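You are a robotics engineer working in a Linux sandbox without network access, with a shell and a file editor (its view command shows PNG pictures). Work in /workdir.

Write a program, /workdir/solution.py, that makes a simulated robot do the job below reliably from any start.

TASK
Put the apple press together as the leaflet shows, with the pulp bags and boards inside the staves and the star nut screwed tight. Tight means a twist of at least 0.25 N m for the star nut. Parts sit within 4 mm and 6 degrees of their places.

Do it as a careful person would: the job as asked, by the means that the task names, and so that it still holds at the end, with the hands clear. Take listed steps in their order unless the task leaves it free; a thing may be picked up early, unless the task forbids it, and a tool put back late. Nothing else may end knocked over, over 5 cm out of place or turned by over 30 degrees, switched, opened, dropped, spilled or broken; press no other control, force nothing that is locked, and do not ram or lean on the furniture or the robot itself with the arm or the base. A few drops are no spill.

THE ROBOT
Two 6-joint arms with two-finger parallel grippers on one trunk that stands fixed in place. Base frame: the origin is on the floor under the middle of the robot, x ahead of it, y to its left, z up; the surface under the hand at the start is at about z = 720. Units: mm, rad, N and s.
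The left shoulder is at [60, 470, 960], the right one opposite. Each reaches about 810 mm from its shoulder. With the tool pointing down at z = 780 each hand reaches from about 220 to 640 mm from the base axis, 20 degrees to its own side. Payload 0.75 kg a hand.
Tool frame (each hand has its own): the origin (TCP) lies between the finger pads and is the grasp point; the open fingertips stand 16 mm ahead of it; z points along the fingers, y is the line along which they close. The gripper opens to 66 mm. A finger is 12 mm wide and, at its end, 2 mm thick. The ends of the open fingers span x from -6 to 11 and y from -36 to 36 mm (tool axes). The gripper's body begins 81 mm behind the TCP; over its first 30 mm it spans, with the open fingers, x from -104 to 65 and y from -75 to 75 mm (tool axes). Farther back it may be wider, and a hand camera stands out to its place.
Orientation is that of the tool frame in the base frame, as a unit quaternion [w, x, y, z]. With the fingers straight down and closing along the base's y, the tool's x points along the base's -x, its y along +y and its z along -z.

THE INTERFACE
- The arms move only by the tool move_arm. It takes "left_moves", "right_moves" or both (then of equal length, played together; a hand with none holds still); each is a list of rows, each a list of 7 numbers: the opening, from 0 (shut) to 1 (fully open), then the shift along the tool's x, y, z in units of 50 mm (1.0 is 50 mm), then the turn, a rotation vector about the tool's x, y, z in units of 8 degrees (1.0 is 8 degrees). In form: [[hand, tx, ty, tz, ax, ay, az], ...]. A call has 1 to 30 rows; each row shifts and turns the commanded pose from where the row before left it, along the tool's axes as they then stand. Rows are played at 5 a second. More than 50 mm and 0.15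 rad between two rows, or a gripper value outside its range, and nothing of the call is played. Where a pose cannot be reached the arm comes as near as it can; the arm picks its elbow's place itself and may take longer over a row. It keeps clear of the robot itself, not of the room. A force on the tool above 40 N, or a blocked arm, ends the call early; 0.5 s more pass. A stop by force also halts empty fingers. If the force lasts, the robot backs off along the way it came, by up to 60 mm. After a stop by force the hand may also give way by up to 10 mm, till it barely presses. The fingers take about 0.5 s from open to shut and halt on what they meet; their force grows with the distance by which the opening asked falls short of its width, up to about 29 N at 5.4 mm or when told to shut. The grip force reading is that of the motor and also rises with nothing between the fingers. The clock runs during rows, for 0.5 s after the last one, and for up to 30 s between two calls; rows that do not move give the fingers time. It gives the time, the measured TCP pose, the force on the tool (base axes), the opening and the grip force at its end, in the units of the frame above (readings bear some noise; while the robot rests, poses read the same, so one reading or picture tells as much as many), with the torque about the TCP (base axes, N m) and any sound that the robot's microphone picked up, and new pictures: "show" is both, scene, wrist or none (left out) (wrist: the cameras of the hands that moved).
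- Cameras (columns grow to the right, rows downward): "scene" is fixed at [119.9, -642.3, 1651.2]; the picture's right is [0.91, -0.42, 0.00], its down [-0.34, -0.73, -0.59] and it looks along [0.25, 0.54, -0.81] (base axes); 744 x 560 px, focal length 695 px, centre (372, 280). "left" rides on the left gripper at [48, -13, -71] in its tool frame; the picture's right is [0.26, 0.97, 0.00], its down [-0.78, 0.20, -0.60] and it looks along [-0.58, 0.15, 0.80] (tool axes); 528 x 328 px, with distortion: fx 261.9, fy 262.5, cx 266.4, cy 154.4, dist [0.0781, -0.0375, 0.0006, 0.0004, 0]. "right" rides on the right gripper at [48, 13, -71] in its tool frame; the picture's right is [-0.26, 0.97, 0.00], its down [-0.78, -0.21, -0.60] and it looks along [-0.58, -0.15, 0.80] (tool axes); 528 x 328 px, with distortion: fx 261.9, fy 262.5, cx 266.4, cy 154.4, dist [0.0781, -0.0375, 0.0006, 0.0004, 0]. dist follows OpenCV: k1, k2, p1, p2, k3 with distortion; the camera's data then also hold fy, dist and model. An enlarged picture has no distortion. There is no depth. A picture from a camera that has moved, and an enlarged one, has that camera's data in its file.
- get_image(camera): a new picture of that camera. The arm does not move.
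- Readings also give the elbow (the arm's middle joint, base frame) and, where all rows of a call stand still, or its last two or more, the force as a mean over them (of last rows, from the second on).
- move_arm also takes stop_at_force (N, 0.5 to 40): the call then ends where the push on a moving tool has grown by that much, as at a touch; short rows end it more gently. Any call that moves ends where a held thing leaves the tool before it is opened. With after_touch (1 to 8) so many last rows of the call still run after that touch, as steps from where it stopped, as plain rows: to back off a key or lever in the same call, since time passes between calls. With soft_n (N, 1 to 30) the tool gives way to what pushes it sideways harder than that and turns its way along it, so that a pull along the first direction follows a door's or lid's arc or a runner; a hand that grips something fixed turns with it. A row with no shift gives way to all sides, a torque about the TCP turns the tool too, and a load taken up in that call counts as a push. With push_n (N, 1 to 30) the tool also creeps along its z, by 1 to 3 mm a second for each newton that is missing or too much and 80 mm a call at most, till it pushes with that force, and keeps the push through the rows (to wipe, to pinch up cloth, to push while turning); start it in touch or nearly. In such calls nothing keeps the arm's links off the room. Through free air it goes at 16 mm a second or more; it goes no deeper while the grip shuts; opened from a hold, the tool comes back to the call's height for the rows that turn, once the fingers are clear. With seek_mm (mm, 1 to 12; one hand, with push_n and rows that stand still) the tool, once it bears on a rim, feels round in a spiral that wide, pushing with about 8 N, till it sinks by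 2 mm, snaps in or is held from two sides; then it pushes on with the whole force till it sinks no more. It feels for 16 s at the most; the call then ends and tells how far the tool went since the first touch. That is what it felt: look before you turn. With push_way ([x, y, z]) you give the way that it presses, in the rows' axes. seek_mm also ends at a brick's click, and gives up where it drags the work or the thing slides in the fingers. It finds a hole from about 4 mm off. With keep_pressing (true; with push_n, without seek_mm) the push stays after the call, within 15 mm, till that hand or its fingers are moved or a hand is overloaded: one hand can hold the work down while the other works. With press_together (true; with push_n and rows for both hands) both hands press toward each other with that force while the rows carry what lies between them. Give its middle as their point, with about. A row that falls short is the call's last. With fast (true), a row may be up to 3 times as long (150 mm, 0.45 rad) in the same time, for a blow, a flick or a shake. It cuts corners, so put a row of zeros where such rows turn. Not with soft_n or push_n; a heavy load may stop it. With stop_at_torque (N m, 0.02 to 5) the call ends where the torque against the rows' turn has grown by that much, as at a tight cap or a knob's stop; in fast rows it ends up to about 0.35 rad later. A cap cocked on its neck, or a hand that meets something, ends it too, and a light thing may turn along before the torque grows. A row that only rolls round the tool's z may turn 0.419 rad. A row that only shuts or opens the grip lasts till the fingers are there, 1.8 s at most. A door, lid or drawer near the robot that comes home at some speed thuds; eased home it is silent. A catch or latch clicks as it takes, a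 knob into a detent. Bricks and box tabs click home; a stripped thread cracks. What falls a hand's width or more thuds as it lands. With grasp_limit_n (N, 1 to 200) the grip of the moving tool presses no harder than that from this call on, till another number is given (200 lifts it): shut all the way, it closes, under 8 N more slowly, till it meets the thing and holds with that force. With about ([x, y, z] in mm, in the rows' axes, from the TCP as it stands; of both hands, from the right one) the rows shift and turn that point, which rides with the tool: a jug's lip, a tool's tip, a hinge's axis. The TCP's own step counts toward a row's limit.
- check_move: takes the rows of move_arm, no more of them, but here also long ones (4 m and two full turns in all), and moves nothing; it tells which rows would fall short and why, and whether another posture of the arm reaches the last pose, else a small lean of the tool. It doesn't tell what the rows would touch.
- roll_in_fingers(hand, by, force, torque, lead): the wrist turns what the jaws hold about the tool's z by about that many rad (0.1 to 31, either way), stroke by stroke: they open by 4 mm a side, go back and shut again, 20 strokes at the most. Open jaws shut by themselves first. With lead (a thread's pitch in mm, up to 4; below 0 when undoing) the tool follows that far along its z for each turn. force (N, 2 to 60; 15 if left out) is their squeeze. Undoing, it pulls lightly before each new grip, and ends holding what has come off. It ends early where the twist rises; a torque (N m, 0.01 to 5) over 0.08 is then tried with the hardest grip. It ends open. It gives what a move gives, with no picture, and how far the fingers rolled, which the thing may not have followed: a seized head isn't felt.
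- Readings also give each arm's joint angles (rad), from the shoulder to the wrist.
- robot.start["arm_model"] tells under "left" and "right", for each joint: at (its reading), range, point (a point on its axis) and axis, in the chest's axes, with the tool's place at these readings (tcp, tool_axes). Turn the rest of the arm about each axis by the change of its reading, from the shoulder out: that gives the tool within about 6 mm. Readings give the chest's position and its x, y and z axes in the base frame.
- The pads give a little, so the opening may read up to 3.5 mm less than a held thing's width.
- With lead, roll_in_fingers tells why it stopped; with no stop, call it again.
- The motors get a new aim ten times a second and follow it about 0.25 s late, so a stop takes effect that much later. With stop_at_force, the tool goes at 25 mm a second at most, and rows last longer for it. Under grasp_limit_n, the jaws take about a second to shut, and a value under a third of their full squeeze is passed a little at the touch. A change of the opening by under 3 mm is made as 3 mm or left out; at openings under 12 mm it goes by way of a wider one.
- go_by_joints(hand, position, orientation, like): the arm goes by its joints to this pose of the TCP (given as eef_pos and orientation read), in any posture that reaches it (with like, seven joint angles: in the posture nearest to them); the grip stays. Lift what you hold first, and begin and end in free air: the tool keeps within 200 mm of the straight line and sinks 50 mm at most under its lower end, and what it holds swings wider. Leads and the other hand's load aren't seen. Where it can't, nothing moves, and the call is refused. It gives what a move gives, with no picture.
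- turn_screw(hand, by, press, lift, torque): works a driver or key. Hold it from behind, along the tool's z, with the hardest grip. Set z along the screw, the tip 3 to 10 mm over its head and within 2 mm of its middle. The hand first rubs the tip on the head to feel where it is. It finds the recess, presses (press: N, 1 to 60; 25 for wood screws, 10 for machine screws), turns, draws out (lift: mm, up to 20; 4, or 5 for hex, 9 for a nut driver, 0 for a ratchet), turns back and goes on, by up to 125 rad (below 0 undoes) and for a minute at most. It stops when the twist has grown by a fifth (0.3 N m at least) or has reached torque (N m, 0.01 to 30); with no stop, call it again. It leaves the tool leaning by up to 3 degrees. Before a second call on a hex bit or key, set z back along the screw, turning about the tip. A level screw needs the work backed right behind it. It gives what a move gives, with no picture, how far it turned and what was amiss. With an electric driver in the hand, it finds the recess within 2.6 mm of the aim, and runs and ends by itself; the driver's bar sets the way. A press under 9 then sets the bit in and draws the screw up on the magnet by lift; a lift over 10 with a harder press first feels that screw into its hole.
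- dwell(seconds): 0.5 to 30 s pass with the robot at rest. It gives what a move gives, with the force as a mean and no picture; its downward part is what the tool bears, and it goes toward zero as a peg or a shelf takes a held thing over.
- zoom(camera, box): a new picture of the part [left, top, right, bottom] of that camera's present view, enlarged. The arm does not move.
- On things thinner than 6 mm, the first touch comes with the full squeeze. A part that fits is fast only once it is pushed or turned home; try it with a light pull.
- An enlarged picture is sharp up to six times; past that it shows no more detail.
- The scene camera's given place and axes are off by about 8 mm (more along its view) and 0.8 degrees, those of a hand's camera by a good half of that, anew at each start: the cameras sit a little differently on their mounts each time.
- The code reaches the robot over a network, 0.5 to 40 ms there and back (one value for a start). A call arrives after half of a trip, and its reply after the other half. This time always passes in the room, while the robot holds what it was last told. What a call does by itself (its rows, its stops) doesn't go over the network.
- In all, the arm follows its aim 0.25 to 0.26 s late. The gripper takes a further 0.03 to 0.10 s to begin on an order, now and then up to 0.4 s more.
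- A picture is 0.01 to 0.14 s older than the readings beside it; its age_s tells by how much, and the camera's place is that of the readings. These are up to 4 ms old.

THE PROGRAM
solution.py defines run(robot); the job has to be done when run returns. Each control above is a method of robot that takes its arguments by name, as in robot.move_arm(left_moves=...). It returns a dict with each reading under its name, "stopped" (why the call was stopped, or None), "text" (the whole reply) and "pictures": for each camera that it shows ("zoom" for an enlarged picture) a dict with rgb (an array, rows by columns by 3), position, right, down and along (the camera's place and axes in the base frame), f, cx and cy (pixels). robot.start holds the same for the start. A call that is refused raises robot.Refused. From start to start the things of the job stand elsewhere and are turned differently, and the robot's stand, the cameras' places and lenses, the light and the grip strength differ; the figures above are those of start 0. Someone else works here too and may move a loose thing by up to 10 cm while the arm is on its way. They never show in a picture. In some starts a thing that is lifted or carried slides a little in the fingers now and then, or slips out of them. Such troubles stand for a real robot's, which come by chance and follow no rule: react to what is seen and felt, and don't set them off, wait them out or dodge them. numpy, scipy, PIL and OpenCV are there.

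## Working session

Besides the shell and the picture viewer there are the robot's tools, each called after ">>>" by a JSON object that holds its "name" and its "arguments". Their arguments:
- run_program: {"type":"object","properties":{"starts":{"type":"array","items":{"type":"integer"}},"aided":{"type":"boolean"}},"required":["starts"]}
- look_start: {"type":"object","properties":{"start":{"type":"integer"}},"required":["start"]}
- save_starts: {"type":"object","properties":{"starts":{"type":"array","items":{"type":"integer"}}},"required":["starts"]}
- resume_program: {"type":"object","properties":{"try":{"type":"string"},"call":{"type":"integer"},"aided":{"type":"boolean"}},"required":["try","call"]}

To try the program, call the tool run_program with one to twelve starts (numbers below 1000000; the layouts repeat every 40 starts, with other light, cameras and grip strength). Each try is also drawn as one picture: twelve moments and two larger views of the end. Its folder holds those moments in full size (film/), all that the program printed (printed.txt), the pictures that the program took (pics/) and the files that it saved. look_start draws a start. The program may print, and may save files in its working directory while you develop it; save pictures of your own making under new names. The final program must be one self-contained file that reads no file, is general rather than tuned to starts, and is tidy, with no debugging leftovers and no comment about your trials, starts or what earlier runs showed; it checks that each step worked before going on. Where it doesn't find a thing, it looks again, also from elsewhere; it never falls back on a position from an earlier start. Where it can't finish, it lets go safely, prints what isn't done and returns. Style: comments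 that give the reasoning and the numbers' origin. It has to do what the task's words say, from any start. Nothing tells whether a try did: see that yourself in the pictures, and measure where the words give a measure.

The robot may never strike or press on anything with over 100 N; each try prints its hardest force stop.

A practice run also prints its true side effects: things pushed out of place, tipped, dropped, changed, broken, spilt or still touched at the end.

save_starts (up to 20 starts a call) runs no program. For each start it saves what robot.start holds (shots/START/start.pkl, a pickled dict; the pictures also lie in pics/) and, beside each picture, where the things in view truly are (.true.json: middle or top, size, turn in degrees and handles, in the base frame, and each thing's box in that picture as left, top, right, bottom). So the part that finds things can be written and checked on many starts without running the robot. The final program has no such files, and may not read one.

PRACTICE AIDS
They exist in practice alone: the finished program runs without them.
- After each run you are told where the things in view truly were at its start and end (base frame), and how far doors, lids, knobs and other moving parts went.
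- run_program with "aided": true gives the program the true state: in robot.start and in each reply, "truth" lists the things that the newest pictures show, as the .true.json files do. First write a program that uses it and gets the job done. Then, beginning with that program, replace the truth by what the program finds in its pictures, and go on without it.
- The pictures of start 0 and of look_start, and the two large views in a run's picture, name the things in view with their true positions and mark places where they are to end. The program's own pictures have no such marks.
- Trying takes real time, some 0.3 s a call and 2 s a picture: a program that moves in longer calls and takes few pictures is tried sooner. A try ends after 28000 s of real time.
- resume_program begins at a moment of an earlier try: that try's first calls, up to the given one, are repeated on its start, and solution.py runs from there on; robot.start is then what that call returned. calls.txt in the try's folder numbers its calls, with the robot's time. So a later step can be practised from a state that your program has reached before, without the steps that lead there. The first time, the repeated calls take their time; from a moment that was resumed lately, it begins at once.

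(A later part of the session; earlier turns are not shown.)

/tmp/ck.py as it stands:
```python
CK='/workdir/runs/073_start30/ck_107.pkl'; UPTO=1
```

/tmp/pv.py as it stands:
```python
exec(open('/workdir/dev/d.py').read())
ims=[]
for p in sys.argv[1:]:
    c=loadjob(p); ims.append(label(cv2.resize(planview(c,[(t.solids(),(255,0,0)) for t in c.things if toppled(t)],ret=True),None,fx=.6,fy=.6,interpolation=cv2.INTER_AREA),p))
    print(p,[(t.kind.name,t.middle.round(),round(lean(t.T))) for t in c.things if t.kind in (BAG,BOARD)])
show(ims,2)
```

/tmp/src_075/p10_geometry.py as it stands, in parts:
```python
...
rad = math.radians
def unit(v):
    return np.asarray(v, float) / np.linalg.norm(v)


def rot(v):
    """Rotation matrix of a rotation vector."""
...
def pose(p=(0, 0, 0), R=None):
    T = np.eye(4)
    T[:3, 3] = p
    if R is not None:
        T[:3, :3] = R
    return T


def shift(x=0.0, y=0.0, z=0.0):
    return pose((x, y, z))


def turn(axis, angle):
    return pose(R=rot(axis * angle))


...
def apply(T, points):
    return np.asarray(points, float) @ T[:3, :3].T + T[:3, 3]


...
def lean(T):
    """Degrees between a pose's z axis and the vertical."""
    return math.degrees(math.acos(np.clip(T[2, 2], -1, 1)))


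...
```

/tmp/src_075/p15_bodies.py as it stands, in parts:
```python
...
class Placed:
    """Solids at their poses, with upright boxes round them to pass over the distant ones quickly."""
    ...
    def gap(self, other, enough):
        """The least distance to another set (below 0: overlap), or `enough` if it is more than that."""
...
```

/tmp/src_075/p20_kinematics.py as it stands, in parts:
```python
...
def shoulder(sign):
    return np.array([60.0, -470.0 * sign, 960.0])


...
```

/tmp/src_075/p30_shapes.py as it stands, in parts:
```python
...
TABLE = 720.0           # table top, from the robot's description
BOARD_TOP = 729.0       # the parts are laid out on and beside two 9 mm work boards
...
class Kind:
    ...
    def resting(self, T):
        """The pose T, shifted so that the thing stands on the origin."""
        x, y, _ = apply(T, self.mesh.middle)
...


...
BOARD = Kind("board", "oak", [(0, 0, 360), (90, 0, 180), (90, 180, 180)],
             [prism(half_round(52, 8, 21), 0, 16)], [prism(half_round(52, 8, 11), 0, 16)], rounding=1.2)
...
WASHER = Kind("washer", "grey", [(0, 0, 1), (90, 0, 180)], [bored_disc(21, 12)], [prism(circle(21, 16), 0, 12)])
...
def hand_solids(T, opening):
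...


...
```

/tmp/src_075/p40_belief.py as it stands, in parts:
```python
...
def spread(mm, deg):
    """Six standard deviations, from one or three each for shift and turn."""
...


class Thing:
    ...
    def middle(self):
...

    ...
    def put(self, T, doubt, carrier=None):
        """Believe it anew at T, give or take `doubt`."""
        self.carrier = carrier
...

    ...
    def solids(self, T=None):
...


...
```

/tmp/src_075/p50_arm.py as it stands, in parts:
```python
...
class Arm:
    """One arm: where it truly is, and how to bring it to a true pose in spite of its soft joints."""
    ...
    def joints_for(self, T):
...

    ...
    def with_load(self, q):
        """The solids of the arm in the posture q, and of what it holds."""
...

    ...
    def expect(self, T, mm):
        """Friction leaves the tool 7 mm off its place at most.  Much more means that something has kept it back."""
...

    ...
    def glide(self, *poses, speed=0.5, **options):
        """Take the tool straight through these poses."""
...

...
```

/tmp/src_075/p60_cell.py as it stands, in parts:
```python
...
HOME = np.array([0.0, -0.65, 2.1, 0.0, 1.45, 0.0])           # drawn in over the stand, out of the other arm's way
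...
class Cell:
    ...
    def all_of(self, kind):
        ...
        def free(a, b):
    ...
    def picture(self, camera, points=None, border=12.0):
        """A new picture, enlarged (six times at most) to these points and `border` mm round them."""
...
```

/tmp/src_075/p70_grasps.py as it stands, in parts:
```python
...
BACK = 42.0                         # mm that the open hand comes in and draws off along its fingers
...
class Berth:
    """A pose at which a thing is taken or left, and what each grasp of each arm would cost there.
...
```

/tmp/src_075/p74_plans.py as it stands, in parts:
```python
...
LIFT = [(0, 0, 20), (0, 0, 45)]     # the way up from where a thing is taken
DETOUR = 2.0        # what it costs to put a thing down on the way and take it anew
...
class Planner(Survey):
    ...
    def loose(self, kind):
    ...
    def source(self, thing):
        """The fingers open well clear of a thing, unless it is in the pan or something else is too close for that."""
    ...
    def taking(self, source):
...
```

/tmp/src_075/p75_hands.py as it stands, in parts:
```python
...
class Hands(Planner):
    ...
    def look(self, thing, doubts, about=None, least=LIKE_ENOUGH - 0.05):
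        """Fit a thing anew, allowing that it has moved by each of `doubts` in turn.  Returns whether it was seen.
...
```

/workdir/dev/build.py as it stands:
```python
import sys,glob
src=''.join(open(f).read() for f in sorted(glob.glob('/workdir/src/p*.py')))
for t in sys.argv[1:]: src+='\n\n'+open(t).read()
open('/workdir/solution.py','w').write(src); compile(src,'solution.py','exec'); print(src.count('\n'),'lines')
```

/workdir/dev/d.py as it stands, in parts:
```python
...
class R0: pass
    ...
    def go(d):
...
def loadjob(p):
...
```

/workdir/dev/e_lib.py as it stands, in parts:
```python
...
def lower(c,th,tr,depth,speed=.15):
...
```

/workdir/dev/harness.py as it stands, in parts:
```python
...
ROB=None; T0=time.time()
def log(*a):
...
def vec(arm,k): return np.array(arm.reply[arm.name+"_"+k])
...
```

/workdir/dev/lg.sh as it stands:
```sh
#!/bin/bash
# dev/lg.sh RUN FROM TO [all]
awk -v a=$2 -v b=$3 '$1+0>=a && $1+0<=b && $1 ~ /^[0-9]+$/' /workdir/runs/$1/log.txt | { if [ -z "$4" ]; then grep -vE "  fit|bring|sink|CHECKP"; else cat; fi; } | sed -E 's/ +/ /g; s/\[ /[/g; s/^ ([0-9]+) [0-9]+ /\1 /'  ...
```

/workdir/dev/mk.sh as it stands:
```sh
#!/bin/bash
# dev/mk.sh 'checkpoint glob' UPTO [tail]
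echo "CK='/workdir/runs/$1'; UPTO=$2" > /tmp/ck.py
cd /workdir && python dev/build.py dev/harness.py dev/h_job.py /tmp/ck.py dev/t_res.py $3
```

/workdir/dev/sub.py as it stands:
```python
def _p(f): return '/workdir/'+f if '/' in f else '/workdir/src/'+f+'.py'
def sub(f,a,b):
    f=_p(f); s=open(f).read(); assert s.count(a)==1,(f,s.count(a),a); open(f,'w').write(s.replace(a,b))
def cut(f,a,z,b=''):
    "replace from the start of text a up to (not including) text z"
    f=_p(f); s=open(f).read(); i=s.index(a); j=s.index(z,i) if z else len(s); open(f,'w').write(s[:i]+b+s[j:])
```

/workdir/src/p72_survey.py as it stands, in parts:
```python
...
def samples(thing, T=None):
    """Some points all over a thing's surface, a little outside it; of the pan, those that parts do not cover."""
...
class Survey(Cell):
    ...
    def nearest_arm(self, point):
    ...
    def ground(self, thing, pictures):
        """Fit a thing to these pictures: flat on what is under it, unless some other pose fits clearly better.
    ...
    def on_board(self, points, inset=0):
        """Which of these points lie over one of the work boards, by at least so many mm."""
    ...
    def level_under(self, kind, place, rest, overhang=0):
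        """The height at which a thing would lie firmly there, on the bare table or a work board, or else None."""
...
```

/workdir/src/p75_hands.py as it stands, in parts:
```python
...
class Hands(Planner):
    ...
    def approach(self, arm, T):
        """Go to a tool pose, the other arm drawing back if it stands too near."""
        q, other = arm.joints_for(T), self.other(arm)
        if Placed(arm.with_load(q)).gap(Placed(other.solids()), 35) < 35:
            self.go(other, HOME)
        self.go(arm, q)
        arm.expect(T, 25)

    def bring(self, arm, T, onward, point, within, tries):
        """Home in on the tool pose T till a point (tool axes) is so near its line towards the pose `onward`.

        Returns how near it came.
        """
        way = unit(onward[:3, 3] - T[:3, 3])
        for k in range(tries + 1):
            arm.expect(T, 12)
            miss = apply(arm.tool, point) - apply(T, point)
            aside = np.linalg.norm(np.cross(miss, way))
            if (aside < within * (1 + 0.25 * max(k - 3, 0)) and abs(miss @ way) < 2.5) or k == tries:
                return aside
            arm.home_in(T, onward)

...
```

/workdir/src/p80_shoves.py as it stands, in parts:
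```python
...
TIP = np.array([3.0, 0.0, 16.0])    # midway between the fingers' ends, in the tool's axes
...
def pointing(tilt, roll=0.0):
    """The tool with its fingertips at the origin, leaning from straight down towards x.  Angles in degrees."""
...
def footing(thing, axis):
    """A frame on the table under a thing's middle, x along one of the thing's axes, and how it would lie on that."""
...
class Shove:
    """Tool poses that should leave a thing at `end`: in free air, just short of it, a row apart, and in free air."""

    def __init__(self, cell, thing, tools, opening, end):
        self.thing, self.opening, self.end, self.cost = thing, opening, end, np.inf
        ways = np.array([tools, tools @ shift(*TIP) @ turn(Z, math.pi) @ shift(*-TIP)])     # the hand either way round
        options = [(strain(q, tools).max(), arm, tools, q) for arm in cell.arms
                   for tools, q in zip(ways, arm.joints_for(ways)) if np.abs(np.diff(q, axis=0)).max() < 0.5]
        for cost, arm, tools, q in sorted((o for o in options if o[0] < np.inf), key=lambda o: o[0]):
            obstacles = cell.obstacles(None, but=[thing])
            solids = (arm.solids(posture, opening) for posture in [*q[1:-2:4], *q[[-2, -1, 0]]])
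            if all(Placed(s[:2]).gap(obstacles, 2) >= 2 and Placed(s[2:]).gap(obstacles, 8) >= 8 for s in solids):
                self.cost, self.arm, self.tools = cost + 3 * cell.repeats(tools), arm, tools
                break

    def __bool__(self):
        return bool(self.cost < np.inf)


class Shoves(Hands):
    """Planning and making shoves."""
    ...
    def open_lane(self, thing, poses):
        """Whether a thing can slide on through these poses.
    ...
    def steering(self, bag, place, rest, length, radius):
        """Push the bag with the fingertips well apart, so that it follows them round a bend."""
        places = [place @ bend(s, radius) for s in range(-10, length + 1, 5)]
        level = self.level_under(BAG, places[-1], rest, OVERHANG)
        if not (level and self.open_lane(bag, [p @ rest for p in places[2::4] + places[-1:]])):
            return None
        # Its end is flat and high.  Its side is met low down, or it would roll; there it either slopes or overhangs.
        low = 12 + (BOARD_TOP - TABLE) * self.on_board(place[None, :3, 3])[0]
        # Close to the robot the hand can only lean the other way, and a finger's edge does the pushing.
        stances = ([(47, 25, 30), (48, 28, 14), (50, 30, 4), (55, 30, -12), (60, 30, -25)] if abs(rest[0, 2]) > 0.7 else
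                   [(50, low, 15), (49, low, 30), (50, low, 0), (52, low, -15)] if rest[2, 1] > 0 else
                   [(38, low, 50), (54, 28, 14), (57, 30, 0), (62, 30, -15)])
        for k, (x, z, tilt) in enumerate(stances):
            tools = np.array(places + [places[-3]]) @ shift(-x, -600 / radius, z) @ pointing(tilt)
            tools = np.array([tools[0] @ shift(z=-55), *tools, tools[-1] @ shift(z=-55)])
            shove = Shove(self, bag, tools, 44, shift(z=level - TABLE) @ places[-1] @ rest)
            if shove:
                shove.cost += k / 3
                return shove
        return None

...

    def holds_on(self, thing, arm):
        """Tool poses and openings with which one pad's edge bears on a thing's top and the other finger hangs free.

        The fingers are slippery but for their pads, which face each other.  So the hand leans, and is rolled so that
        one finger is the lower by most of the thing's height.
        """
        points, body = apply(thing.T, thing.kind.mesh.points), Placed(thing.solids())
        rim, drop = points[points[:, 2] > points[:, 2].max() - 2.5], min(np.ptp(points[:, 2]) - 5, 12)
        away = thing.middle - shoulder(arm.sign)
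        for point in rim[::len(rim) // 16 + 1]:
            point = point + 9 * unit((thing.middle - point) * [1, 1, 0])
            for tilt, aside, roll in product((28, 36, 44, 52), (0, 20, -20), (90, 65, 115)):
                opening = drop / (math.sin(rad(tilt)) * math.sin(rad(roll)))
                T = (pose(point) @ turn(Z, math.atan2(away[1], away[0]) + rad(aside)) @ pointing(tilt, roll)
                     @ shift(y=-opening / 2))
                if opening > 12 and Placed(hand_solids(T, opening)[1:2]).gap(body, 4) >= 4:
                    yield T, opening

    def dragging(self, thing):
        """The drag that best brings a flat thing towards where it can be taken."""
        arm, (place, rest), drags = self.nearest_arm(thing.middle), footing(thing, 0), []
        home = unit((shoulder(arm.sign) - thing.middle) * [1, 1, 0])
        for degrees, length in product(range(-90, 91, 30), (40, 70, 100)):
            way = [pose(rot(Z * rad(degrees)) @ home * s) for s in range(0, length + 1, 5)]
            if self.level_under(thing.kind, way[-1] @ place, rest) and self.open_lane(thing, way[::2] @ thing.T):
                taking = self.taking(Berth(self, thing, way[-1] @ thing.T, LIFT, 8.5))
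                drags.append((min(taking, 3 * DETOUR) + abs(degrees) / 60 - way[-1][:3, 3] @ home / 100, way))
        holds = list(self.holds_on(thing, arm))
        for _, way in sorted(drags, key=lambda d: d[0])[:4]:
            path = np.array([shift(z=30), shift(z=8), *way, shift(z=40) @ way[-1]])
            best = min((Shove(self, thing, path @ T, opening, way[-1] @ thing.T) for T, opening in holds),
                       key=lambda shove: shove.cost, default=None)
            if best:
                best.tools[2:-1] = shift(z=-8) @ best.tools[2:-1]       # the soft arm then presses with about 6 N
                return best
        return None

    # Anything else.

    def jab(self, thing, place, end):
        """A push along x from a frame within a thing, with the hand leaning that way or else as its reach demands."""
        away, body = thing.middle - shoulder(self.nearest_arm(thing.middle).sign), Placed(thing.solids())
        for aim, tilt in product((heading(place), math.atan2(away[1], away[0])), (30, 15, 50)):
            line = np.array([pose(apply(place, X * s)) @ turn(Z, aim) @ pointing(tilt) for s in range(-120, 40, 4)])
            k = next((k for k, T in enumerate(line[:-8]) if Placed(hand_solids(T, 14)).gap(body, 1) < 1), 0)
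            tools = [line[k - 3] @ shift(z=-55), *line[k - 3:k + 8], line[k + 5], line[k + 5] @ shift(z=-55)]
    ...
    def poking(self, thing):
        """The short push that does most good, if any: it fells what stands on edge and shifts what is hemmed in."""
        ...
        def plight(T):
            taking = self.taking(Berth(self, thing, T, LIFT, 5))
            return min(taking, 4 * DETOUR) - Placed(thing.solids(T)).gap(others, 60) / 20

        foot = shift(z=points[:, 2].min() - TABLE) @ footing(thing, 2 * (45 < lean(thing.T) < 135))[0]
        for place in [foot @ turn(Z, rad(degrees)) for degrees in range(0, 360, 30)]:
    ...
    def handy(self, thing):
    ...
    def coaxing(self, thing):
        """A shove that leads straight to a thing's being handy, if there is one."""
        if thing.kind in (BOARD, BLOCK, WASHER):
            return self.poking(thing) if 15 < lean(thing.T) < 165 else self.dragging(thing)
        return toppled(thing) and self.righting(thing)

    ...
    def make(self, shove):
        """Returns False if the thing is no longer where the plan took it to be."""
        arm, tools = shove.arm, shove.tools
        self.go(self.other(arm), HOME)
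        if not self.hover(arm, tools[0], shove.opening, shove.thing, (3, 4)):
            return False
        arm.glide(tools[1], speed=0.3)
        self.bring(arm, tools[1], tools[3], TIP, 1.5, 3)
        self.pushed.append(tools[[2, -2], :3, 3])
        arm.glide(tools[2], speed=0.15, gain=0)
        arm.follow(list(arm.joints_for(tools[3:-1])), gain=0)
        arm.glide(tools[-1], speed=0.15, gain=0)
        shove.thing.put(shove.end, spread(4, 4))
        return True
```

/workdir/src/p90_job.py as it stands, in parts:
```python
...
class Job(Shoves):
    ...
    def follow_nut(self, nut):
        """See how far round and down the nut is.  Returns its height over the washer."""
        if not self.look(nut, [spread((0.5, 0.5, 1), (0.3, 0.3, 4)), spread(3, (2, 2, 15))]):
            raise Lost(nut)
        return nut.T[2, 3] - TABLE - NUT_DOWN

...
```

```bash
cd /workdir && python - <<'E'
exec(open('/workdir/dev/sub.py').read())
sub('p90_job','''        if not self.look(nut, [spread((0.5, 0.5, 1), (0.3, 0.3, 4)), spread(3, (2, 2, 15))]):
''','''        # It is glossy and may mirror the fingers, so less likeness than usual has to do.
        if not self.look(nut, [spread((0.5, 0.5, 1), (0.3, 0.3, 4)), spread(3, (2, 2, 15))], least=0.18):
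''')
sub('p75_hands','''        """Go to a tool pose, the other arm drawing back if it stands too near."""
        q, other = arm.joints_for(T), self.other(arm)
        if Placed(arm.with_load(q)).gap(Placed(other.solids()), 35) < 35:
            self.go(other, HOME)
        self.go(arm, q)
''','''        """Go to a tool pose, the other arm drawing back if it stands too near that or an empty hand's way on."""
        postures, other = arm.joints_for(np.array([T] + [T @ shift(z=BACK)] * (not arm.load))), self.other(arm)
        if Placed([s for q in postures for s in arm.with_load(q)]).gap(Placed(other.solids()), 35) < 35:
            self.go(other, HOME)
        self.go(arm, postures[0])
''')
sub('p75_hands','arm.expect(T, 12)','arm.expect(T, 14)')
cut('p80_shoves','    def dragging(self, thing):','    # Anything else.','''    def dragging(self, thing):
        """The drag that best brings a flat thing towards where it can be taken.

        One that is propped on a work board's edge is held by its high side, which lays it flat on that board.
        """
        arm, (place, rest), drags = self.nearest_arm(thing.middle), footing(thing, 0), []
        rest = thing.kind.resting(pose(R=rot(np.cross(rest[:3, 2], Z) * np.sign(rest[2, 2]))) @ rest)
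        home = unit((shoulder(arm.sign) - thing.middle) * [1, 1, 0])
        before = BOARD_TOP if self.on_board(apply(thing.T, thing.kind.mesh.corners), 4).any() else TABLE
        for degrees, length in product(range(-90, 91, 30), (40, 70, 100)):
            way = [pose(rot(Z * rad(degrees)) @ home * s) for s in range(0, length + 1, 5)]
            level = self.level_under(thing.kind, way[-1] @ place, rest)
            if level and self.open_lane(thing, way[::2] @ shift(z=before - TABLE) @ place @ rest):
                end = shift(z=level - TABLE) @ way[-1] @ place @ rest
                cost = min(self.taking(Berth(self, thing, end, LIFT, 8.5)), 3 * DETOUR) + 2 * (level != before)
                drags.append((cost + abs(degrees) / 60 - way[-1][:3, 3] @ home / 100, way, end))
        holds = list(self.holds_on(thing, arm))
        for _, way, end in sorted(drags, key=lambda d: d[0])[:4]:
            path = np.array([shift(z=30), shift(z=8), *way, shift(z=40) @ way[-1]])
            best = min((Shove(self, thing, path @ T, opening, end, pressed=True) for T, opening in holds),
                       key=lambda shove: shove.cost, default=None)
            if best:
                return best
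        return None

''')
sub('p80_shoves','''    """Tool poses that should leave a thing at `end`: in free air, just short of it, a row apart, and in free air."""

    def __init__(self, cell, thing, tools, opening, end):
        self.thing, self.opening, self.end, self.cost = thing, opening, end, np.inf
''','''    """Tool poses that should leave a thing at `end`: in free air, just short of it, a row apart, and in free air.

    If it is `pressed`, the hand bears down on the thing all the way.
    """

    def __init__(self, cell, thing, tools, opening, end, pressed=False):
        self.thing, self.opening, self.end, self.pressed, self.cost = thing, opening, end, pressed, np.inf
''')
sub('p80_shoves','''        arm.glide(tools[2], speed=0.15, gain=0)
''','''        arm.glide(tools[2], speed=0.15, gain=0)
        for _ in range(3):
            if shove.pressed and arm.lead < 7:      # with a lead of 9 mm the soft arm presses with about 6 N
                tools[2:-1] = shift(z=max(arm.lead, 0) - 9) @ tools[2:-1]
                arm.glide(tools[2], speed=0.15, gain=0)
''')
sub('p80_shoves','''            return self.poking(thing) if 15 < lean(thing.T) < 165 else self.dragging(thing)
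''','''            return self.poking(thing) if 35 < lean(thing.T) < 145 else self.dragging(thing)
''')
sub('p80_shoves','''        stances = ([(47, 25, 30), (48, 28, 14), (50, 30, 4), (55, 30, -12), (60, 30, -25)] if abs(rest[0, 2]) > 0.7 else
                   [(50, low, 15), (49, low, 30), (50, low, 0), (52, low, -15)] if rest[2, 1] > 0 else
                   [(38, low, 50), (54, 28, 14), (57, 30, 0), (62, 30, -15)])
''','''        if abs(rest[0, 2]) > 0.7:
            stances = [(47, 25, 30), (48, 28, 14), (50, 30, 4), (55, 30, -12), (60, 30, -25)]
        elif rest[2, 1] > 0:
            stances = [(50, low, 15), (49, low, 30), (50, low, 0), (52, low, -15)]
        else:
            stances = [(38, low, 50), (54, 28, 14), (57, 30, 0), (62, 30, -15)]
''')
E
grep -n "^def pose" -A10 src/p10_geometry.py
cat > /tmp/t46.py <<'E'
exec(open('/workdir/dev/d.py').read())
for p in ('075_start46/ck_250.pkl','075_start46/ck_367.pkl'):
    c=loadjob(p); b=max(c.all_of(BOARD),key=lambda t:t.middle[0]); t=time.time(); s=c.coaxing(b)
    print(p,lean(b.T),s and (s.cost,s.opening,apply(s.end,BOARD.mesh.middle),lean(s.end),apply(s.tools[2],TIP),lean(s.tools[2])),time.time()-t)
E
python /tmp/t46.py
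```

```text
49:def pose(p=(0, 0, 0), R=None):
50-    T = np.eye(4)
51-    T[:3, 3] = p
52-    if R is not None:
53-        T[:3, :3] = R
54-    return T
55-
56-
57-def shift(x=0.0, y=0.0, z=0.0):
58-    return pose((x, y, z))
59-
075_start46/ck_250.pkl 12.449625837080152 (np.float64(0.255891122231536), 28.203060796652416, array([ 616.31, -307.7 ,  737.07]), 0.09773431968468214, array([ 692.55, -313.49,  739.31]), 152.0) 0.7156598567962646
075_start46/ck_367.pkl 21.324224234778328 (np.float64(0.2705139772227957), 25.560653618274152, array([ 617.86, -310.87,  737.21]), 0.4888941795547964, array([ 694.48, -303.51,  743.07]), 152.0) 0.5592567920684814
```

```bash
cd /workdir && cat > dev/t_snap.py <<'E'
# pictures all through each shove
_mk=Shoves.make
def _snapmake(c,sh):
    _f=Arm.follow; ims=[]
    def f(s,path,*a,**k):
        path=list(path); parts=[path[:len(path)//2],path[len(path)//2:]] if len(path)>12 and k.get('gain')==0 else [path]
        for p in parts:
            _f(s,p,*a,**k)
            if k.get('gain')==0:
                log('   shove step lead %.1f'%s.lead,'tip',apply(s.tool,TIP),'F',vec(s,'wrist_force'))
                ims.append(np.vstack([cv2.resize(c.picture(cam,samples(sh.thing),70).rgb,(330,240)) for cam in (c.scene,s.camera)]))
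    Arm.follow=f
    try: return _mk(c,sh)
    finally:
        Arm.follow=_f
        if ims: cv2.imwrite(f'shove{ROB.n}.jpg',np.hstack(ims)[...,::-1])
Shoves.make=_snapmake
E
dev/mk.sh '075_start46/ck_250.pkl' 2 dev/t_snap.py
```

```text
3455 lines
```

>>> {"name": "resume_program", "arguments": {"try": "075_start46", "call": 250}}

```text
start 46: the program ran to its end; ended at 746 s after 290 calls; force stops 1, the hardest at 40 N; side effects: none; picture: runs/079_start46/film.png
truly, at the start (base frame, mm): apple press pan middle [535.0, 58.0, 810.0], turned 108.0 degrees; oak stave middle [472.0, 447.0, 789.0], turned -85.0 degrees; oak stave middle [476.0, 404.0, 789.0], turned -85.0 degrees; oak stave middle [480.0, 360.0, 789.0], turned -85.0 degrees; oak stave middle [484.0, 316.0, 789.0], turned -85.0 degrees; oak stave middle [488.0, 272.0, 789.0], turned -85.0 degrees; oak stave middle [492.0, 228.0, 789.0], turned -85.0 degrees; oak stave middle [534.0, 453.0, 789.0], turned -85.0 degrees; oak stave middle [538.0, 409.0, 789.0], turned -85.0 degrees; oak stave middle [542.0, 365.0, 789.0], turned -85.0 degrees; oak stave middle [546.0, 322.0, 789.0], turned -85.0 degrees; oak stave middle [550.0, 278.0, 789.0], turned -85.0 degrees; oak stave middle [554.0, 234.0, 789.0], turned -85.0 degrees; basket hoop middle [642.0, 325.0, 751.0], turned -174.0 degrees; pulp bag middle [475.0, -147.0, 771.0], turned -92.0 degrees; half-round pressing board middle [675.0, -139.0, 737.0], turned 85.0 degrees
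truly, at the end (base frame, mm): apple press pan middle [535.0, 58.0, 810.0], turned 108.0 degrees; oak stave middle [472.0, 447.0, 789.0], turned -85.0 degrees; oak stave middle [476.0, 404.0, 789.0], turned -85.0 degrees; oak stave middle [480.0, 360.0, 789.0], turned -85.0 degrees; oak stave middle [484.0, 316.0, 789.0], turned -85.0 degrees; oak stave middle [488.0, 272.0, 789.0], turned -85.0 degrees; oak stave middle [492.0, 228.0, 789.0], turned -85.0 degrees; oak stave middle [534.0, 453.0, 789.0], turned -85.0 degrees; oak stave middle [538.0, 409.0, 789.0], turned -85.0 degrees; oak stave middle [542.0, 365.0, 789.0], turned -85.0 degrees; oak stave middle [546.0, 322.0, 789.0], turned -85.0 degrees; oak stave middle [550.0, 278.0, 789.0], turned -85.0 degrees; oak stave middle [554.0, 234.0, 789.0], turned -85.0 degrees; basket hoop middle [642.0, 325.0, 751.0], turned -174.0 degrees; pulp bag middle [497.0, 43.0, 792.0], turned 109.0 degrees; half-round pressing board middle [496.0, 45.0, 843.0], turned 108.0 degrees
Step done: bag
Step done: board
calls 540 real 1013 cpu 101 seated 4
```

```bash
cd /workdir; dev/lg.sh 079_start46 250 600 | cut -c1-170; ls runs/079_start46/*.jpg
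```

```text
250 restored /workdir/runs/075_start46/ck_250.pkl
250 order
250 order board6 board0
258 shove step lead -1.8 tip [692.13 -314.67 737.44] F [-9.4 -2.3 2.4]
261 shove step lead 6.3 tip [696.48 -315.23 736.57] F [-6. -1.3 5.9]
264 shove step lead 6.7 tip [696.97 -315.15 734.31] F [-5. -1.3 5.1]
267 shove step lead 9.6 tip [697.7 -316.04 734.87] F [-8.1 -2.4 8.4]
270 shove step lead 10.0 tip [651.25 -325.14 735.08] F [9.4 2. 0. ]
273 shove step lead 10.6 tip [603.75 -338.76 735.77] F [8.4 2.1 1.4]
276 shove step lead -2.3 tip [595.22 -343.27 777.01] F [0.4 0.4 -4. ]
278 make True right board cost 0.26 w 28.20 end [616.31 -307.7 737.07] lean 0.10 axis [0. 0. 1.] F [0.4 0.4 -4. ]
278 LOST board [616.31 -307.7 737.07] 
285 identify 0.35 board
285 examine False board at [616.31 -307.7 737.07] -> [611.83 -298.82 750.94] up [0. 1. -0.]
295 cover 5
295 candidates board 0.61 (720,-285) l7 | 0.61 (721,-284) l8 | 0.18 (659,-186) l6 | 0.17 (707,-314) l5
295 candidates board 0.37 (642,-192) l82 | 0.19 (672,-199) l91 | 0.16 (710,-263) l92 | 0.14 (707,-287) l89
295 candidates board 0.32 (713,-287) l98 | 0.29 (672,-196) l90 | 0.29 (668,-227) l91 | 0.25 (716,-283) l94
295 blobs board [array([716., -288., 738.]), array([566., -178., 778.]), array([666., -288., 798.])]
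301 identify 1.59 board
301 examine True board at [719.79 -285.3 732.06] -> [719.06 -285.9 734.05] up [-0.08 0.14 0.99]
301 FOUND board [719.06 -285.9 734.05] lean 8.98
309 shove step lead 1.0 tip [692.37 -292.06 740.99] F [-7.2 -2.6 2.6]
312 shove step lead 4.4 tip [693.94 -291.54 736.38] F [-7.8 -3.6 5. ]
315 shove step lead 7.6 tip [694.83 -291.42 734.98] F [-8. -3.4 8.1]
318 shove step lead 9.7 tip [649.61 -304.71 736.73] F [7.2 3.1 -0.2]
321 shove step lead 7.6 tip [600.39 -317.01 734.8 ] F [6.9 2.8 -0.3]
324 shove step lead -2.1 tip [593.3 -319.54 777.93] F [1.3 0.8 -4.6]
326 make True right board cost 0.30 w 25.56 end [622.75 -312.81 737.03] lean 0.04 axis [0. 0. 1.] F [1.3 0.8 -4.6]
326 LOST board [622.75 -312.81 737.03] 
333 identify 0.42 board
333 examine False board at [622.75 -312.81 737.03] -> [618.3 -299.1 748.19] up [-0.01 0.94 0.34]
343 cover 5
343 candidates board 0.52 (676,-296) l1 | 0.51 (677,-294) l1 | 0.18 (669,-315) l5 | 0.14 (623,-328) l6
343 candidates board 0.28 (685,-297) l85 | 0.27 (679,-275) l96 | 0.27 (689,-286) l90 | 0.19 (670,-303) l95
343 candidates board 0.39 (688,-295) l87 | 0.35 (671,-290) l96 | 0.32 (677,-278) l95 | 0.29 (646,-186) l94
343 blobs board [array([673., -303., 738.]), array([583., -183., 778.]), array([663., -283., 808.])]
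349 identify 1.42 board
349 examine True board at [676.22 -295.65 736.37] -> [675.89 -295.55 736.92] up [-0. 0. 1.]
349 FOUND board [675.89 -295.55 736.92] lean 0.15
349 plan board6 right [675.89 -295.55 736.92] -> station [467.6 -141.17 729. ] cost 3.50 tilt 40 w 43.38 way [0. 0. 36.]
358 take True width 42.80 of 43.38
366 arrive False off [1.24 -2.13 33.24] [2.83 0.9 -3.37] grasp off 4.2 mm 4.3 deg
366 deliver False off [1.24 -2.13 33.24] [2.83 0.9 -3.37]
366 plan board6 right held -> station [455.32 -133.33 729. ] cost 0.79 tilt 41 w 43.50 way [0. 0. 36.]
377 arrive True off [-0.19 -0.96 6.88] [0.04 -0.26 -0.17] grasp off 0.8 mm 0.2 deg
383 deliver True off [0.02 0.04 0.09] [0.25 -0.32 -0.16]
386 plan board6 left [475.5 -110.85 737. ] -> board6 [522.99 59.65 835.14] cost 2.97 tilt 40 w 40.79 way [23.73 8.01 26.96]
398 take True width 39.00 of 40.79
405 arrive False off [-0.04 21.92 26.64] [0.1 0.11 -8.93] grasp off 3.5 mm 8.5 deg
405 deliver False off [-0.04 21.92 26.64] [0.1 0.11 -8.93]
405 plan board6 left held -> board6 [523. 59.54 835.09] cost 0.51 tilt 40 w 40.00 way [23.73 8.01 26.96]
415 arrive True off [1.13 0.5 7.33] [-0.05 -0.29 0.38] grasp off 0.5 mm 0.2 deg
420 deliver True off [1.05 -0.19 -0.45] [-0.18 0.04 0.17]
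423 FILLED board6 misfit 0.4 mm 0.1 deg
434 shove step lead 1.7 tip [654.99 -153.13 741. ] F [-9.1 -2.9 3.1]
437 shove step lead 6.9 tip [657.13 -152.15 739.05] F [-5.4 -2.2 5.4]
440 shove step lead 8.4 tip [657.34 -151.86 738.51] F [-7.5 -3.2 7.3]
443 shove step lead 8.0 tip [628.78 -191.91 737.98] F [7.1 4.2 -2.6]
446 shove step lead 5.6 tip [603.38 -231.65 735.44] F [6. 3.6 -3.1]
449 shove step lead 1.4 tip [601.56 -237.82 780.84] F [6.8 2.6 -4.2]
451 make True right board cost 0.42 w 20.86 end [621.21 -217.65 737. ] lean 0.00 axis [-0. 0. 1.] F [6.8 2.6 -4.2]
451 LOST board [621.21 -217.65 737. ] 
458 identify 1.02 board
458 examine False board at [621.21 -217.65 737. ] -> [646.83 -175.9 736.9 ] up [-0. -0. 1.]
468 cover 5
468 candidates board 0.49 (649,-175) l2 | 0.14 (663,-143) l1 | 0.13 (653,-194) l2 | 0.07 (653,-105) l3
468 candidates board 0.34 (559,-85) l88 | 0.19 (644,-155) l85 | 0.17 (648,-169) l89 | 0.13 (653,-131) l92
468 candidates board 0.35 (645,-161) l91 | 0.34 (549,-85) l88 | 0.29 (650,-166) l91 | 0.29 (641,-174) l89
468 blobs board [array([651., -158., 728.]), array([571., -148., 758.]), array([541., -108., 868.])]
474 identify 1.49 board
474 examine True board at [649.07 -175.03 732.36] -> [646.33 -174.77 736.87] up [-0. -0. 1.]
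474 FOUND board [646.33 -174.77 736.87] lean 0.18
474 plan board0 right [646.33 -174.77 736.87] -> station [485.9 -92.95 729. ] cost 6.46 tilt 48 w 45.39 way [0. 0. 36.]
484 take True width 41.50 of 45.39
492 arrive False off [-14.51 2.18 38.59] [-0.59 -0.34 -15.35] grasp off 4.8 mm 15.0 deg
492 deliver False off [-14.51 2.18 38.59] [-0.59 -0.34 -15.35]
492 plan board0 right held -> station [477.39 -116.23 729. ] cost 1.61 tilt 47 w 42.50 way [0. 0. 36.]
505 arrive True off [1.13 -0.11 5.41] [0.15 -0.12 -0.11] grasp off 0.7 mm 0.5 deg
511 deliver True off [0.91 0.69 -1. ] [0.29 -0.05 -0.19]
514 plan board0 left [450.56 -130.11 737. ] -> board0 [522.94 59.59 835.32] cost 3.38 tilt 40 w 42.35 way [-23.63 -8.01 27.04]
524 take True width 42.50 of 42.35
533 arrive True off [-0.36 0.85 5.41] [0.19 -0.07 -0.27] grasp off 1.1 mm 1.4 deg
538 deliver True off [-0.52 0.95 0.04] [0.33 0.17 0. ]
540 FILLED board0 misfit 0.8 mm 0.0 deg
runs/079_start46/shove278.jpg
runs/079_start46/shove326.jpg
runs/079_start46/shove451.jpg
```

```bash
cd /workdir && python - <<'E'
from PIL import Image
ims=[Image.open(f'/workdir/runs/079_start46/shove{n}.jpg') for n in (278,326,451)]
W=max(i.width for i in ims); M=Image.new('RGB',(W,1440))
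for k,i in enumerate(ims): M.paste(i,(0,480*k))
M.resize((W*4//5,1152)).save('/tmp/v.png')
E
grep -n "stop" runs/079_start46/printed.txt runs/079_start46/calls.txt | head; cat runs/079_start46/printed.txt; dev/lg.sh 079_start46 0 600 all | grep -i "interr\|expect\|sure\|stopp"
```

```text
Step done: bag
Step done: board
calls 540 real 1013 cpu 101 seated 4
```

View /tmp/v.png

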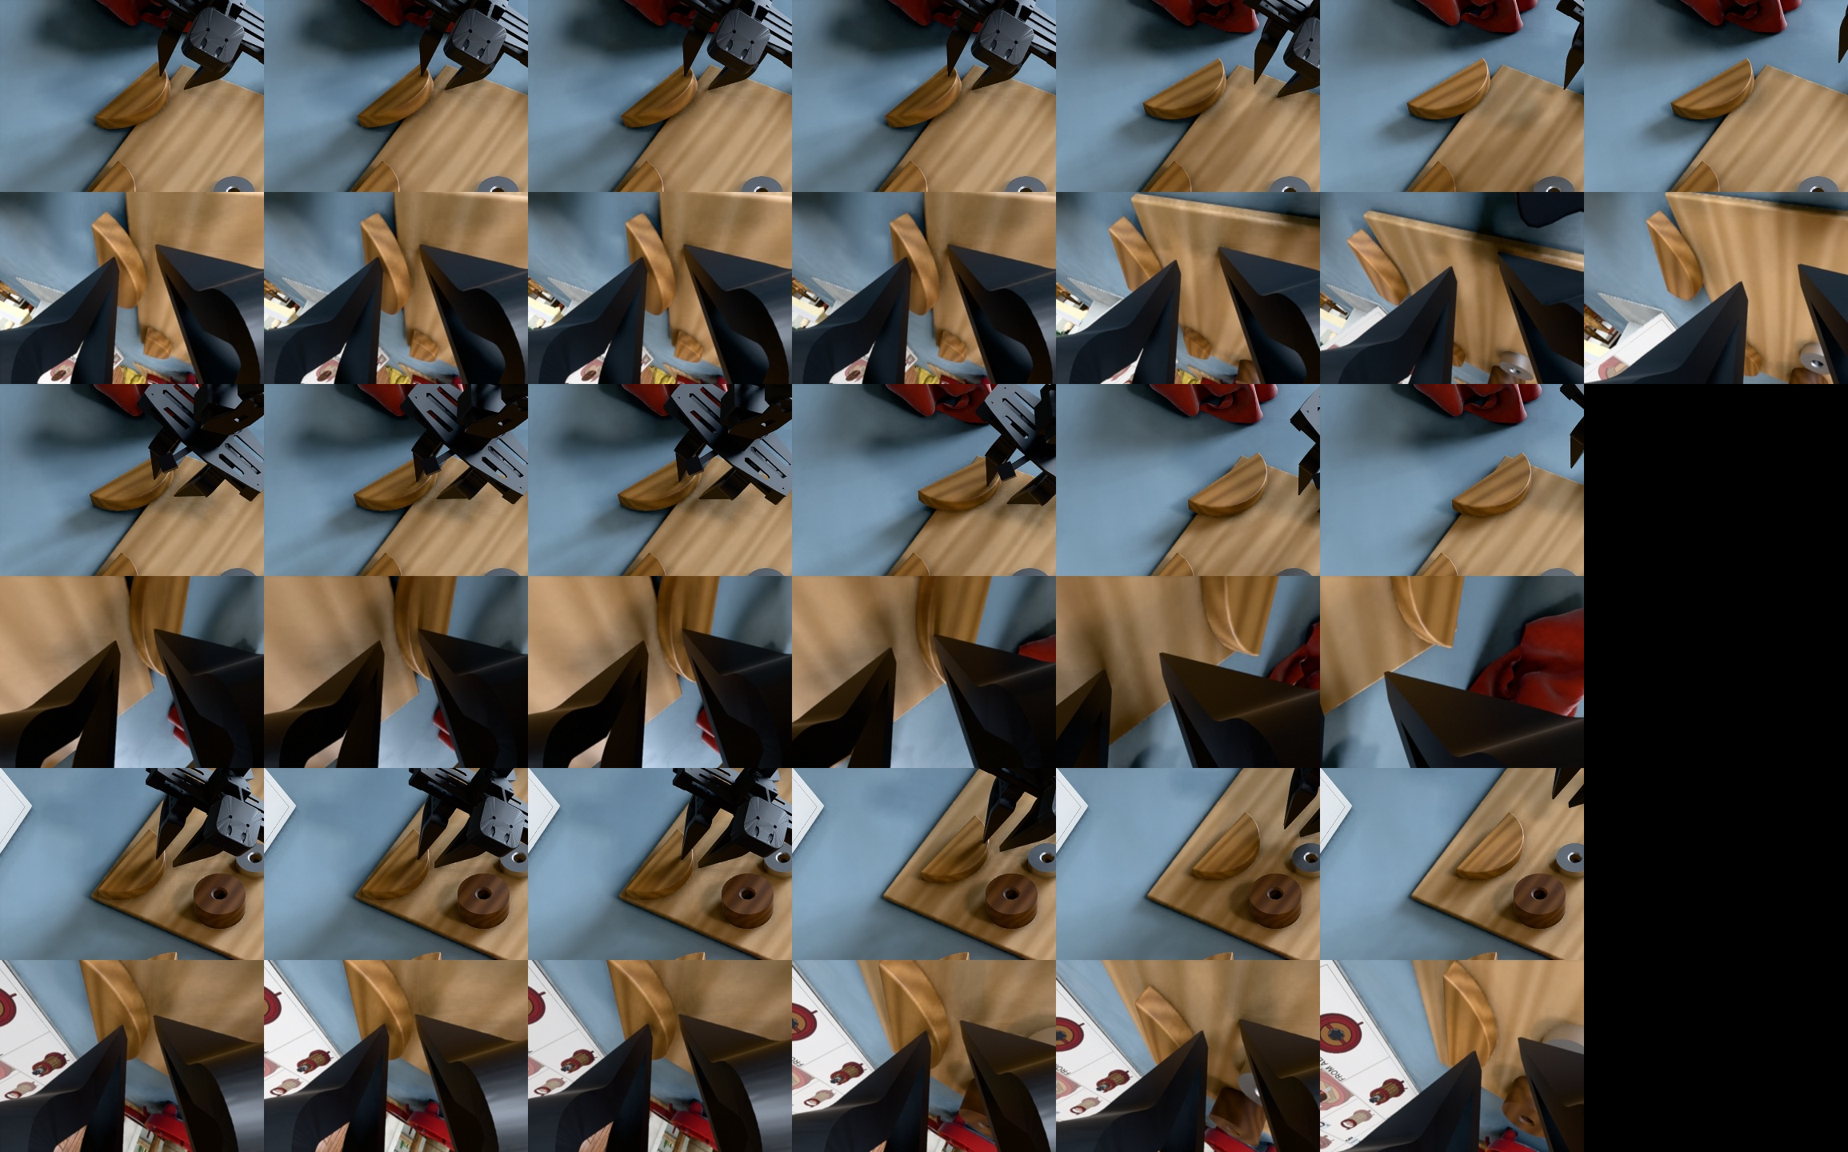

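```bash
cd /workdir && python - <<'E'
exec(open('/workdir/dev/sub.py').read())
cut('p80_shoves','    def holds_on(self, thing, arm):','    def dragging(self','''    def holds_on(self, thing, arm, raised):
        """Tool poses and openings with which one pad's edge bears on a thing's top and the other finger hangs free.

        The fingers are slippery but for their pads, which face each other.  So the hand leans, and is rolled so that
        one finger is the lower.  A thing that is `raised` on a work board is pressed only where that bears it.
        """
        points, body = apply(thing.T, thing.kind.mesh.points), Placed(thing.solids())
        rim, away = points[points[:, 2] > points[:, 2].max() - 2.5], thing.middle - shoulder(arm.sign)
        spots = np.array([p + 9 * unit((thing.middle - p) * [1, 1, 0]) for p in rim[::len(rim) // 24 + 1]])
        spots, height = spots[self.on_board(spots) >= raised], 2 * thing.kind.mesh.middle[2]
        for spot, tilt, aside, roll in product(spots, (28, 36, 44, 52), (0, 20, -20), (90, 65, 115)):
            stance = pose(spot) @ turn(Z, math.atan2(away[1], away[0]) + rad(aside)) @ pointing(tilt, roll)
            for opening in (13, 15, 18, 22):
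                T = stance @ shift(y=-opening / 2)
                if opening * T[2, 1] < height - 5 and Placed(hand_solids(T, opening)[1:2]).gap(body, 3) >= 3:
                    yield T, opening, opening * T[2, 1] / (height - 5)
                    break

''')
sub('p80_shoves','''        holds = list(self.holds_on(thing, arm))
''','''        holds = list(self.holds_on(thing, arm, before == BOARD_TOP))
''')
sub('p80_shoves','''            best = min((Shove(self, thing, path @ T, opening, end, pressed=True) for T, opening in holds),
                       key=lambda shove: shove.cost, default=None)
            if best:
                return best
''','''            shoves = [(Shove(self, thing, path @ T, opening, end, pressed=True), low) for T, opening, low in holds]
            best, _ = min(shoves, key=lambda pair: pair[0].cost + pair[1], default=(None, 0))
            if best:
                return best
''')
sub('p80_shoves','''        one finger is the lower.  A thing that is `raised` on a work board is pressed only where that bears it.
''','''        one finger is the lower; with each hold comes how low, from 0 to 1 at 5 mm over the ground.  A thing that is
        `raised` on a work board is pressed only where that bears it.
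''')
E
cat > /tmp/t46.py <<'E'
exec(open('/workdir/dev/d.py').read())
for p,k in (('075_start46/ck_250.pkl',BOARD),('075_start46/ck_367.pkl',BOARD),('079_start46/ck_423.pkl',BOARD),('073_start33/ck_970.pkl',WASHER)):
    c=loadjob(p); 
    for b in c.loose(k):
      t=time.time(); s=c.coaxing(b)
      print(p,b.middle,round(lean(b.T)),c.handy(b),s and (round(s.cost,2),s.opening,apply(s.end,k.mesh.middle),[apply(s.tools[2],TIP+Y*y*s.opening/2) for y in(1,-1)],lean(s.tools[2])),time.time()-t)
E
python /tmp/t46.py; python /tmp/pv.py 073_start33/ck_970.pkl
```

```text
075_start46/ck_250.pkl [ 712.31 -279.69  734.3 ] 12 False (np.float64(0.29), 13, array([ 616.31, -307.7 ,  737.07]), [array([ 688.67, -301.84,  741.17]), array([ 700.31, -300.11,  746.7 ])], 152.0) 0.5970706939697266
075_start46/ck_250.pkl [ 672.9  -132.04  736.92] 0 False (np.float64(0.45), 13, array([ 621.21, -217.65,  737.  ]), [array([ 650.64, -153.11,  738.02]), array([ 661.05, -149.55,  744.95])], 144.0) 0.6221878528594971
075_start46/ck_367.pkl [ 714.03 -283.44  735.23] 21 False (np.float64(0.31), 15, array([ 617.86, -310.87,  737.21]), [array([ 703.62, -296.89,  749.07]), array([ 691.2 , -302.36,  742.68])], 152.0) 0.4017040729522705
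079_start46/ck_423.pkl [ 672.9  -132.04  736.92] 0 False (np.float64(0.46), 13, array([ 621.21, -217.65,  737.  ]), [array([ 650.64, -153.11,  738.02]), array([ 661.05, -149.55,  744.95])], 144.0) 0.6349577903747559
073_start33/ck_970.pkl [607.79 -35.   725.94] 0 False None 0.6542942523956299
073_start33/ck_970.pkl [('bag', array([391., 124., 793.]), 0), ('board', array([390., 126., 843.]), 0), ('board', array([449., 129., 843.]), 0), ('bag', array([449., 128., 793.]), 0)]
```

View /tmp/v.png

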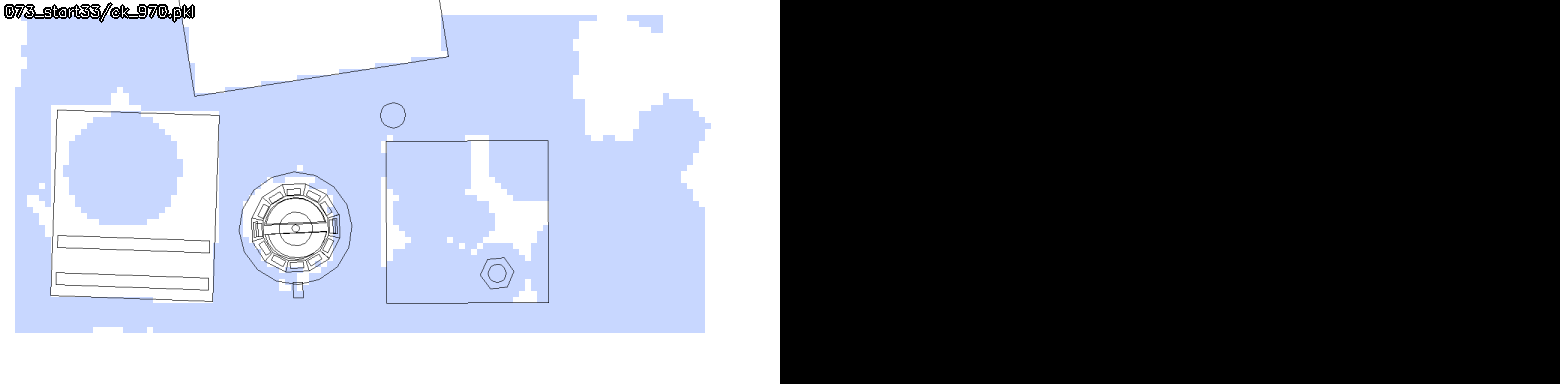

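```bash
cd /workdir && python - <<'E'
exec(open('/workdir/dev/sub.py').read())
sub('p80_shoves','''            taking = self.taking(Berth(self, thing, T, LIFT, 5))
            return min(taking, 4 * DETOUR) - Placed(thing.solids(T)).gap(others, 60) / 20
''','''            taking = self.taking(Berth(self, thing, T, LIFT, 5))
            far = max(math.dist(T[:3, 3], shoulder(self.nearest_arm(thing.middle).sign)) - 650, 0)
            return min(taking, 4 * DETOUR) + far / 15 - Placed(thing.solids(T)).gap(others, 60) / 20
''')
E
cat > /tmp/t33.py <<'E'
exec(open('/workdir/dev/d.py').read())
c=loadjob('073_start33/ck_970.pkl'); b,=c.loose(WASHER)
for k in range(4):
    print(b.middle,c.taking(c.source(b)),c.handy(b))
    s=c.coaxing(b) or c.poking(b)
    if not s: break
    print(s.pressed,s.cost,apply(s.end,WASHER.mesh.middle),lean(s.tools[2]))
    b.put(s.end,spread(1,1))
E
python /tmp/t33.py; cat dev/dropsim.py
```

```text
[607.79 -35.   725.94] inf False
# planner only: python dev/dropsim.py KIND N seed -> can a part dropped anywhere be brought to its seat?
exec(open('/workdir/dev/d.py').read())
CKS=dict(zip((0,1,3,5,6,7,12,14,15,18),(101,98,158,90,100,101,94,98,96,95)))
def setup(n,kind,rng,which=None):
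    c=loadjob(f'066_start{n}/ck_{CKS[n]}.pkl')
    for k in dict.fromkeys(st[0].kind for st in STEPS):
        c.later=c.order(k) if k is kind else {s:0 for st in STEPS for s in st if s.kind is k}
        seats=list(c.later); m=rng.integers(len(seats)) if k is kind else len(seats)
        for s in seats[:m]: th=c.loose(k)[rng.integers(len(c.loose(k)))]; th.put(c.pan.T@s.local,spread(1,1),c.pan); th.seat=s
        if k is kind: seat=seats[m]; c.later={}; break
    th=c.loose(kind)[0]; c.things=[t for t in c.things if t.kind is not kind or t.seat or t is th or kind is STAVE]
    for _ in range(2000):
        rest=kind.rests[rng.choice(which) if which else rng.integers(len(kind.rests))][0]
        p=(th.middle+(c.pan.middle-th.middle)*rng.uniform()**2)[:2]+rng.normal(size=2)*40
        place=shift(*p)@turn(Z,rng.uniform(0,7)); lv=c.level_under(kind,place,rest,.3)
        if lv and Placed(th.solids(shift(z=lv)@place@rest)).gap(c.neighbours(th),1)>=0: break
    th.local=shift(z=lv)@place@rest
    return c,th,seat
def solve(c,th,seat):
    out=''; stops=0
    for k in range(14):
        f=None
        if not th.holder and not c.handy(th):
            for rem in (c.coaxing,c.hindrance,c.poking):
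                f=rem(th)
                if f: break
        try:
            if isinstance(f,Thing): f.local=c.park(c.source(f),[f.kind.rests[0][0]]).goal; out+='A'; continue
            if f: c.pushed.append(f.tools[[2,-2],:3,3]); th.local=f.end; out+='s' if rem==c.coaxing else 'p'; continue
            t=c.plan(seat,[th],DETOUR*3**min(stops,3))
        except Stuck: return out+'X'
        for a in c.arms: a.load=None
        th.put(t.goal,spread(1,1)); stops+=1
        if t.target.seat: return out+'!'
        out+='t'
        if not t.target.way:
            a=t.arm; q=a.joints_for(t.goal@t.grasp); a.arrive(q-a.bend(q)); a.arrive(q-a.bend(a.reading)); a.width=t.width-1; a.load=th; th.put(a.tool@inv(t.grasp),spread(1,1),a); out+='h'
    return out+'X'
if __name__=='__main__':
    kind=globals()[sys.argv[1]]; N=int(sys.argv[2]); seed=int(sys.argv[3]); which=[int(a) for a in sys.argv[4:]]; res=[]; ims=[]
    for i in range(N):
        n=list(CKS)[i%10]; c,th,seat=setup(n,kind,np.random.default_rng(seed*1000+i),which); T0=th.T; t0=time.time(); r=solve(c,th,seat); res.append(r)
        if r[-1]=='X':
            print(i,'layout',n,r,apply(T0,kind.mesh.middle).round(),'lean %.0f'%lean(T0),'%.0fs'%(time.time()-t0),flush=True)
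            ims.append(label(cv2.resize(planview(c,[(th.solids(T0),(255,0,0)),(th.solids(),(0,160,0))],ret=True)[:,150:1200],None,fx=.45,fy=.45,interpolation=cv2.INTER_AREA),i))
    print(kind.name,sum(r[-1]=='!' for r in res),'of',N,' '.join(res))
    if ims: show(ims[:9],3,f'/tmp/drop_{sys.argv[1]}.png')
```

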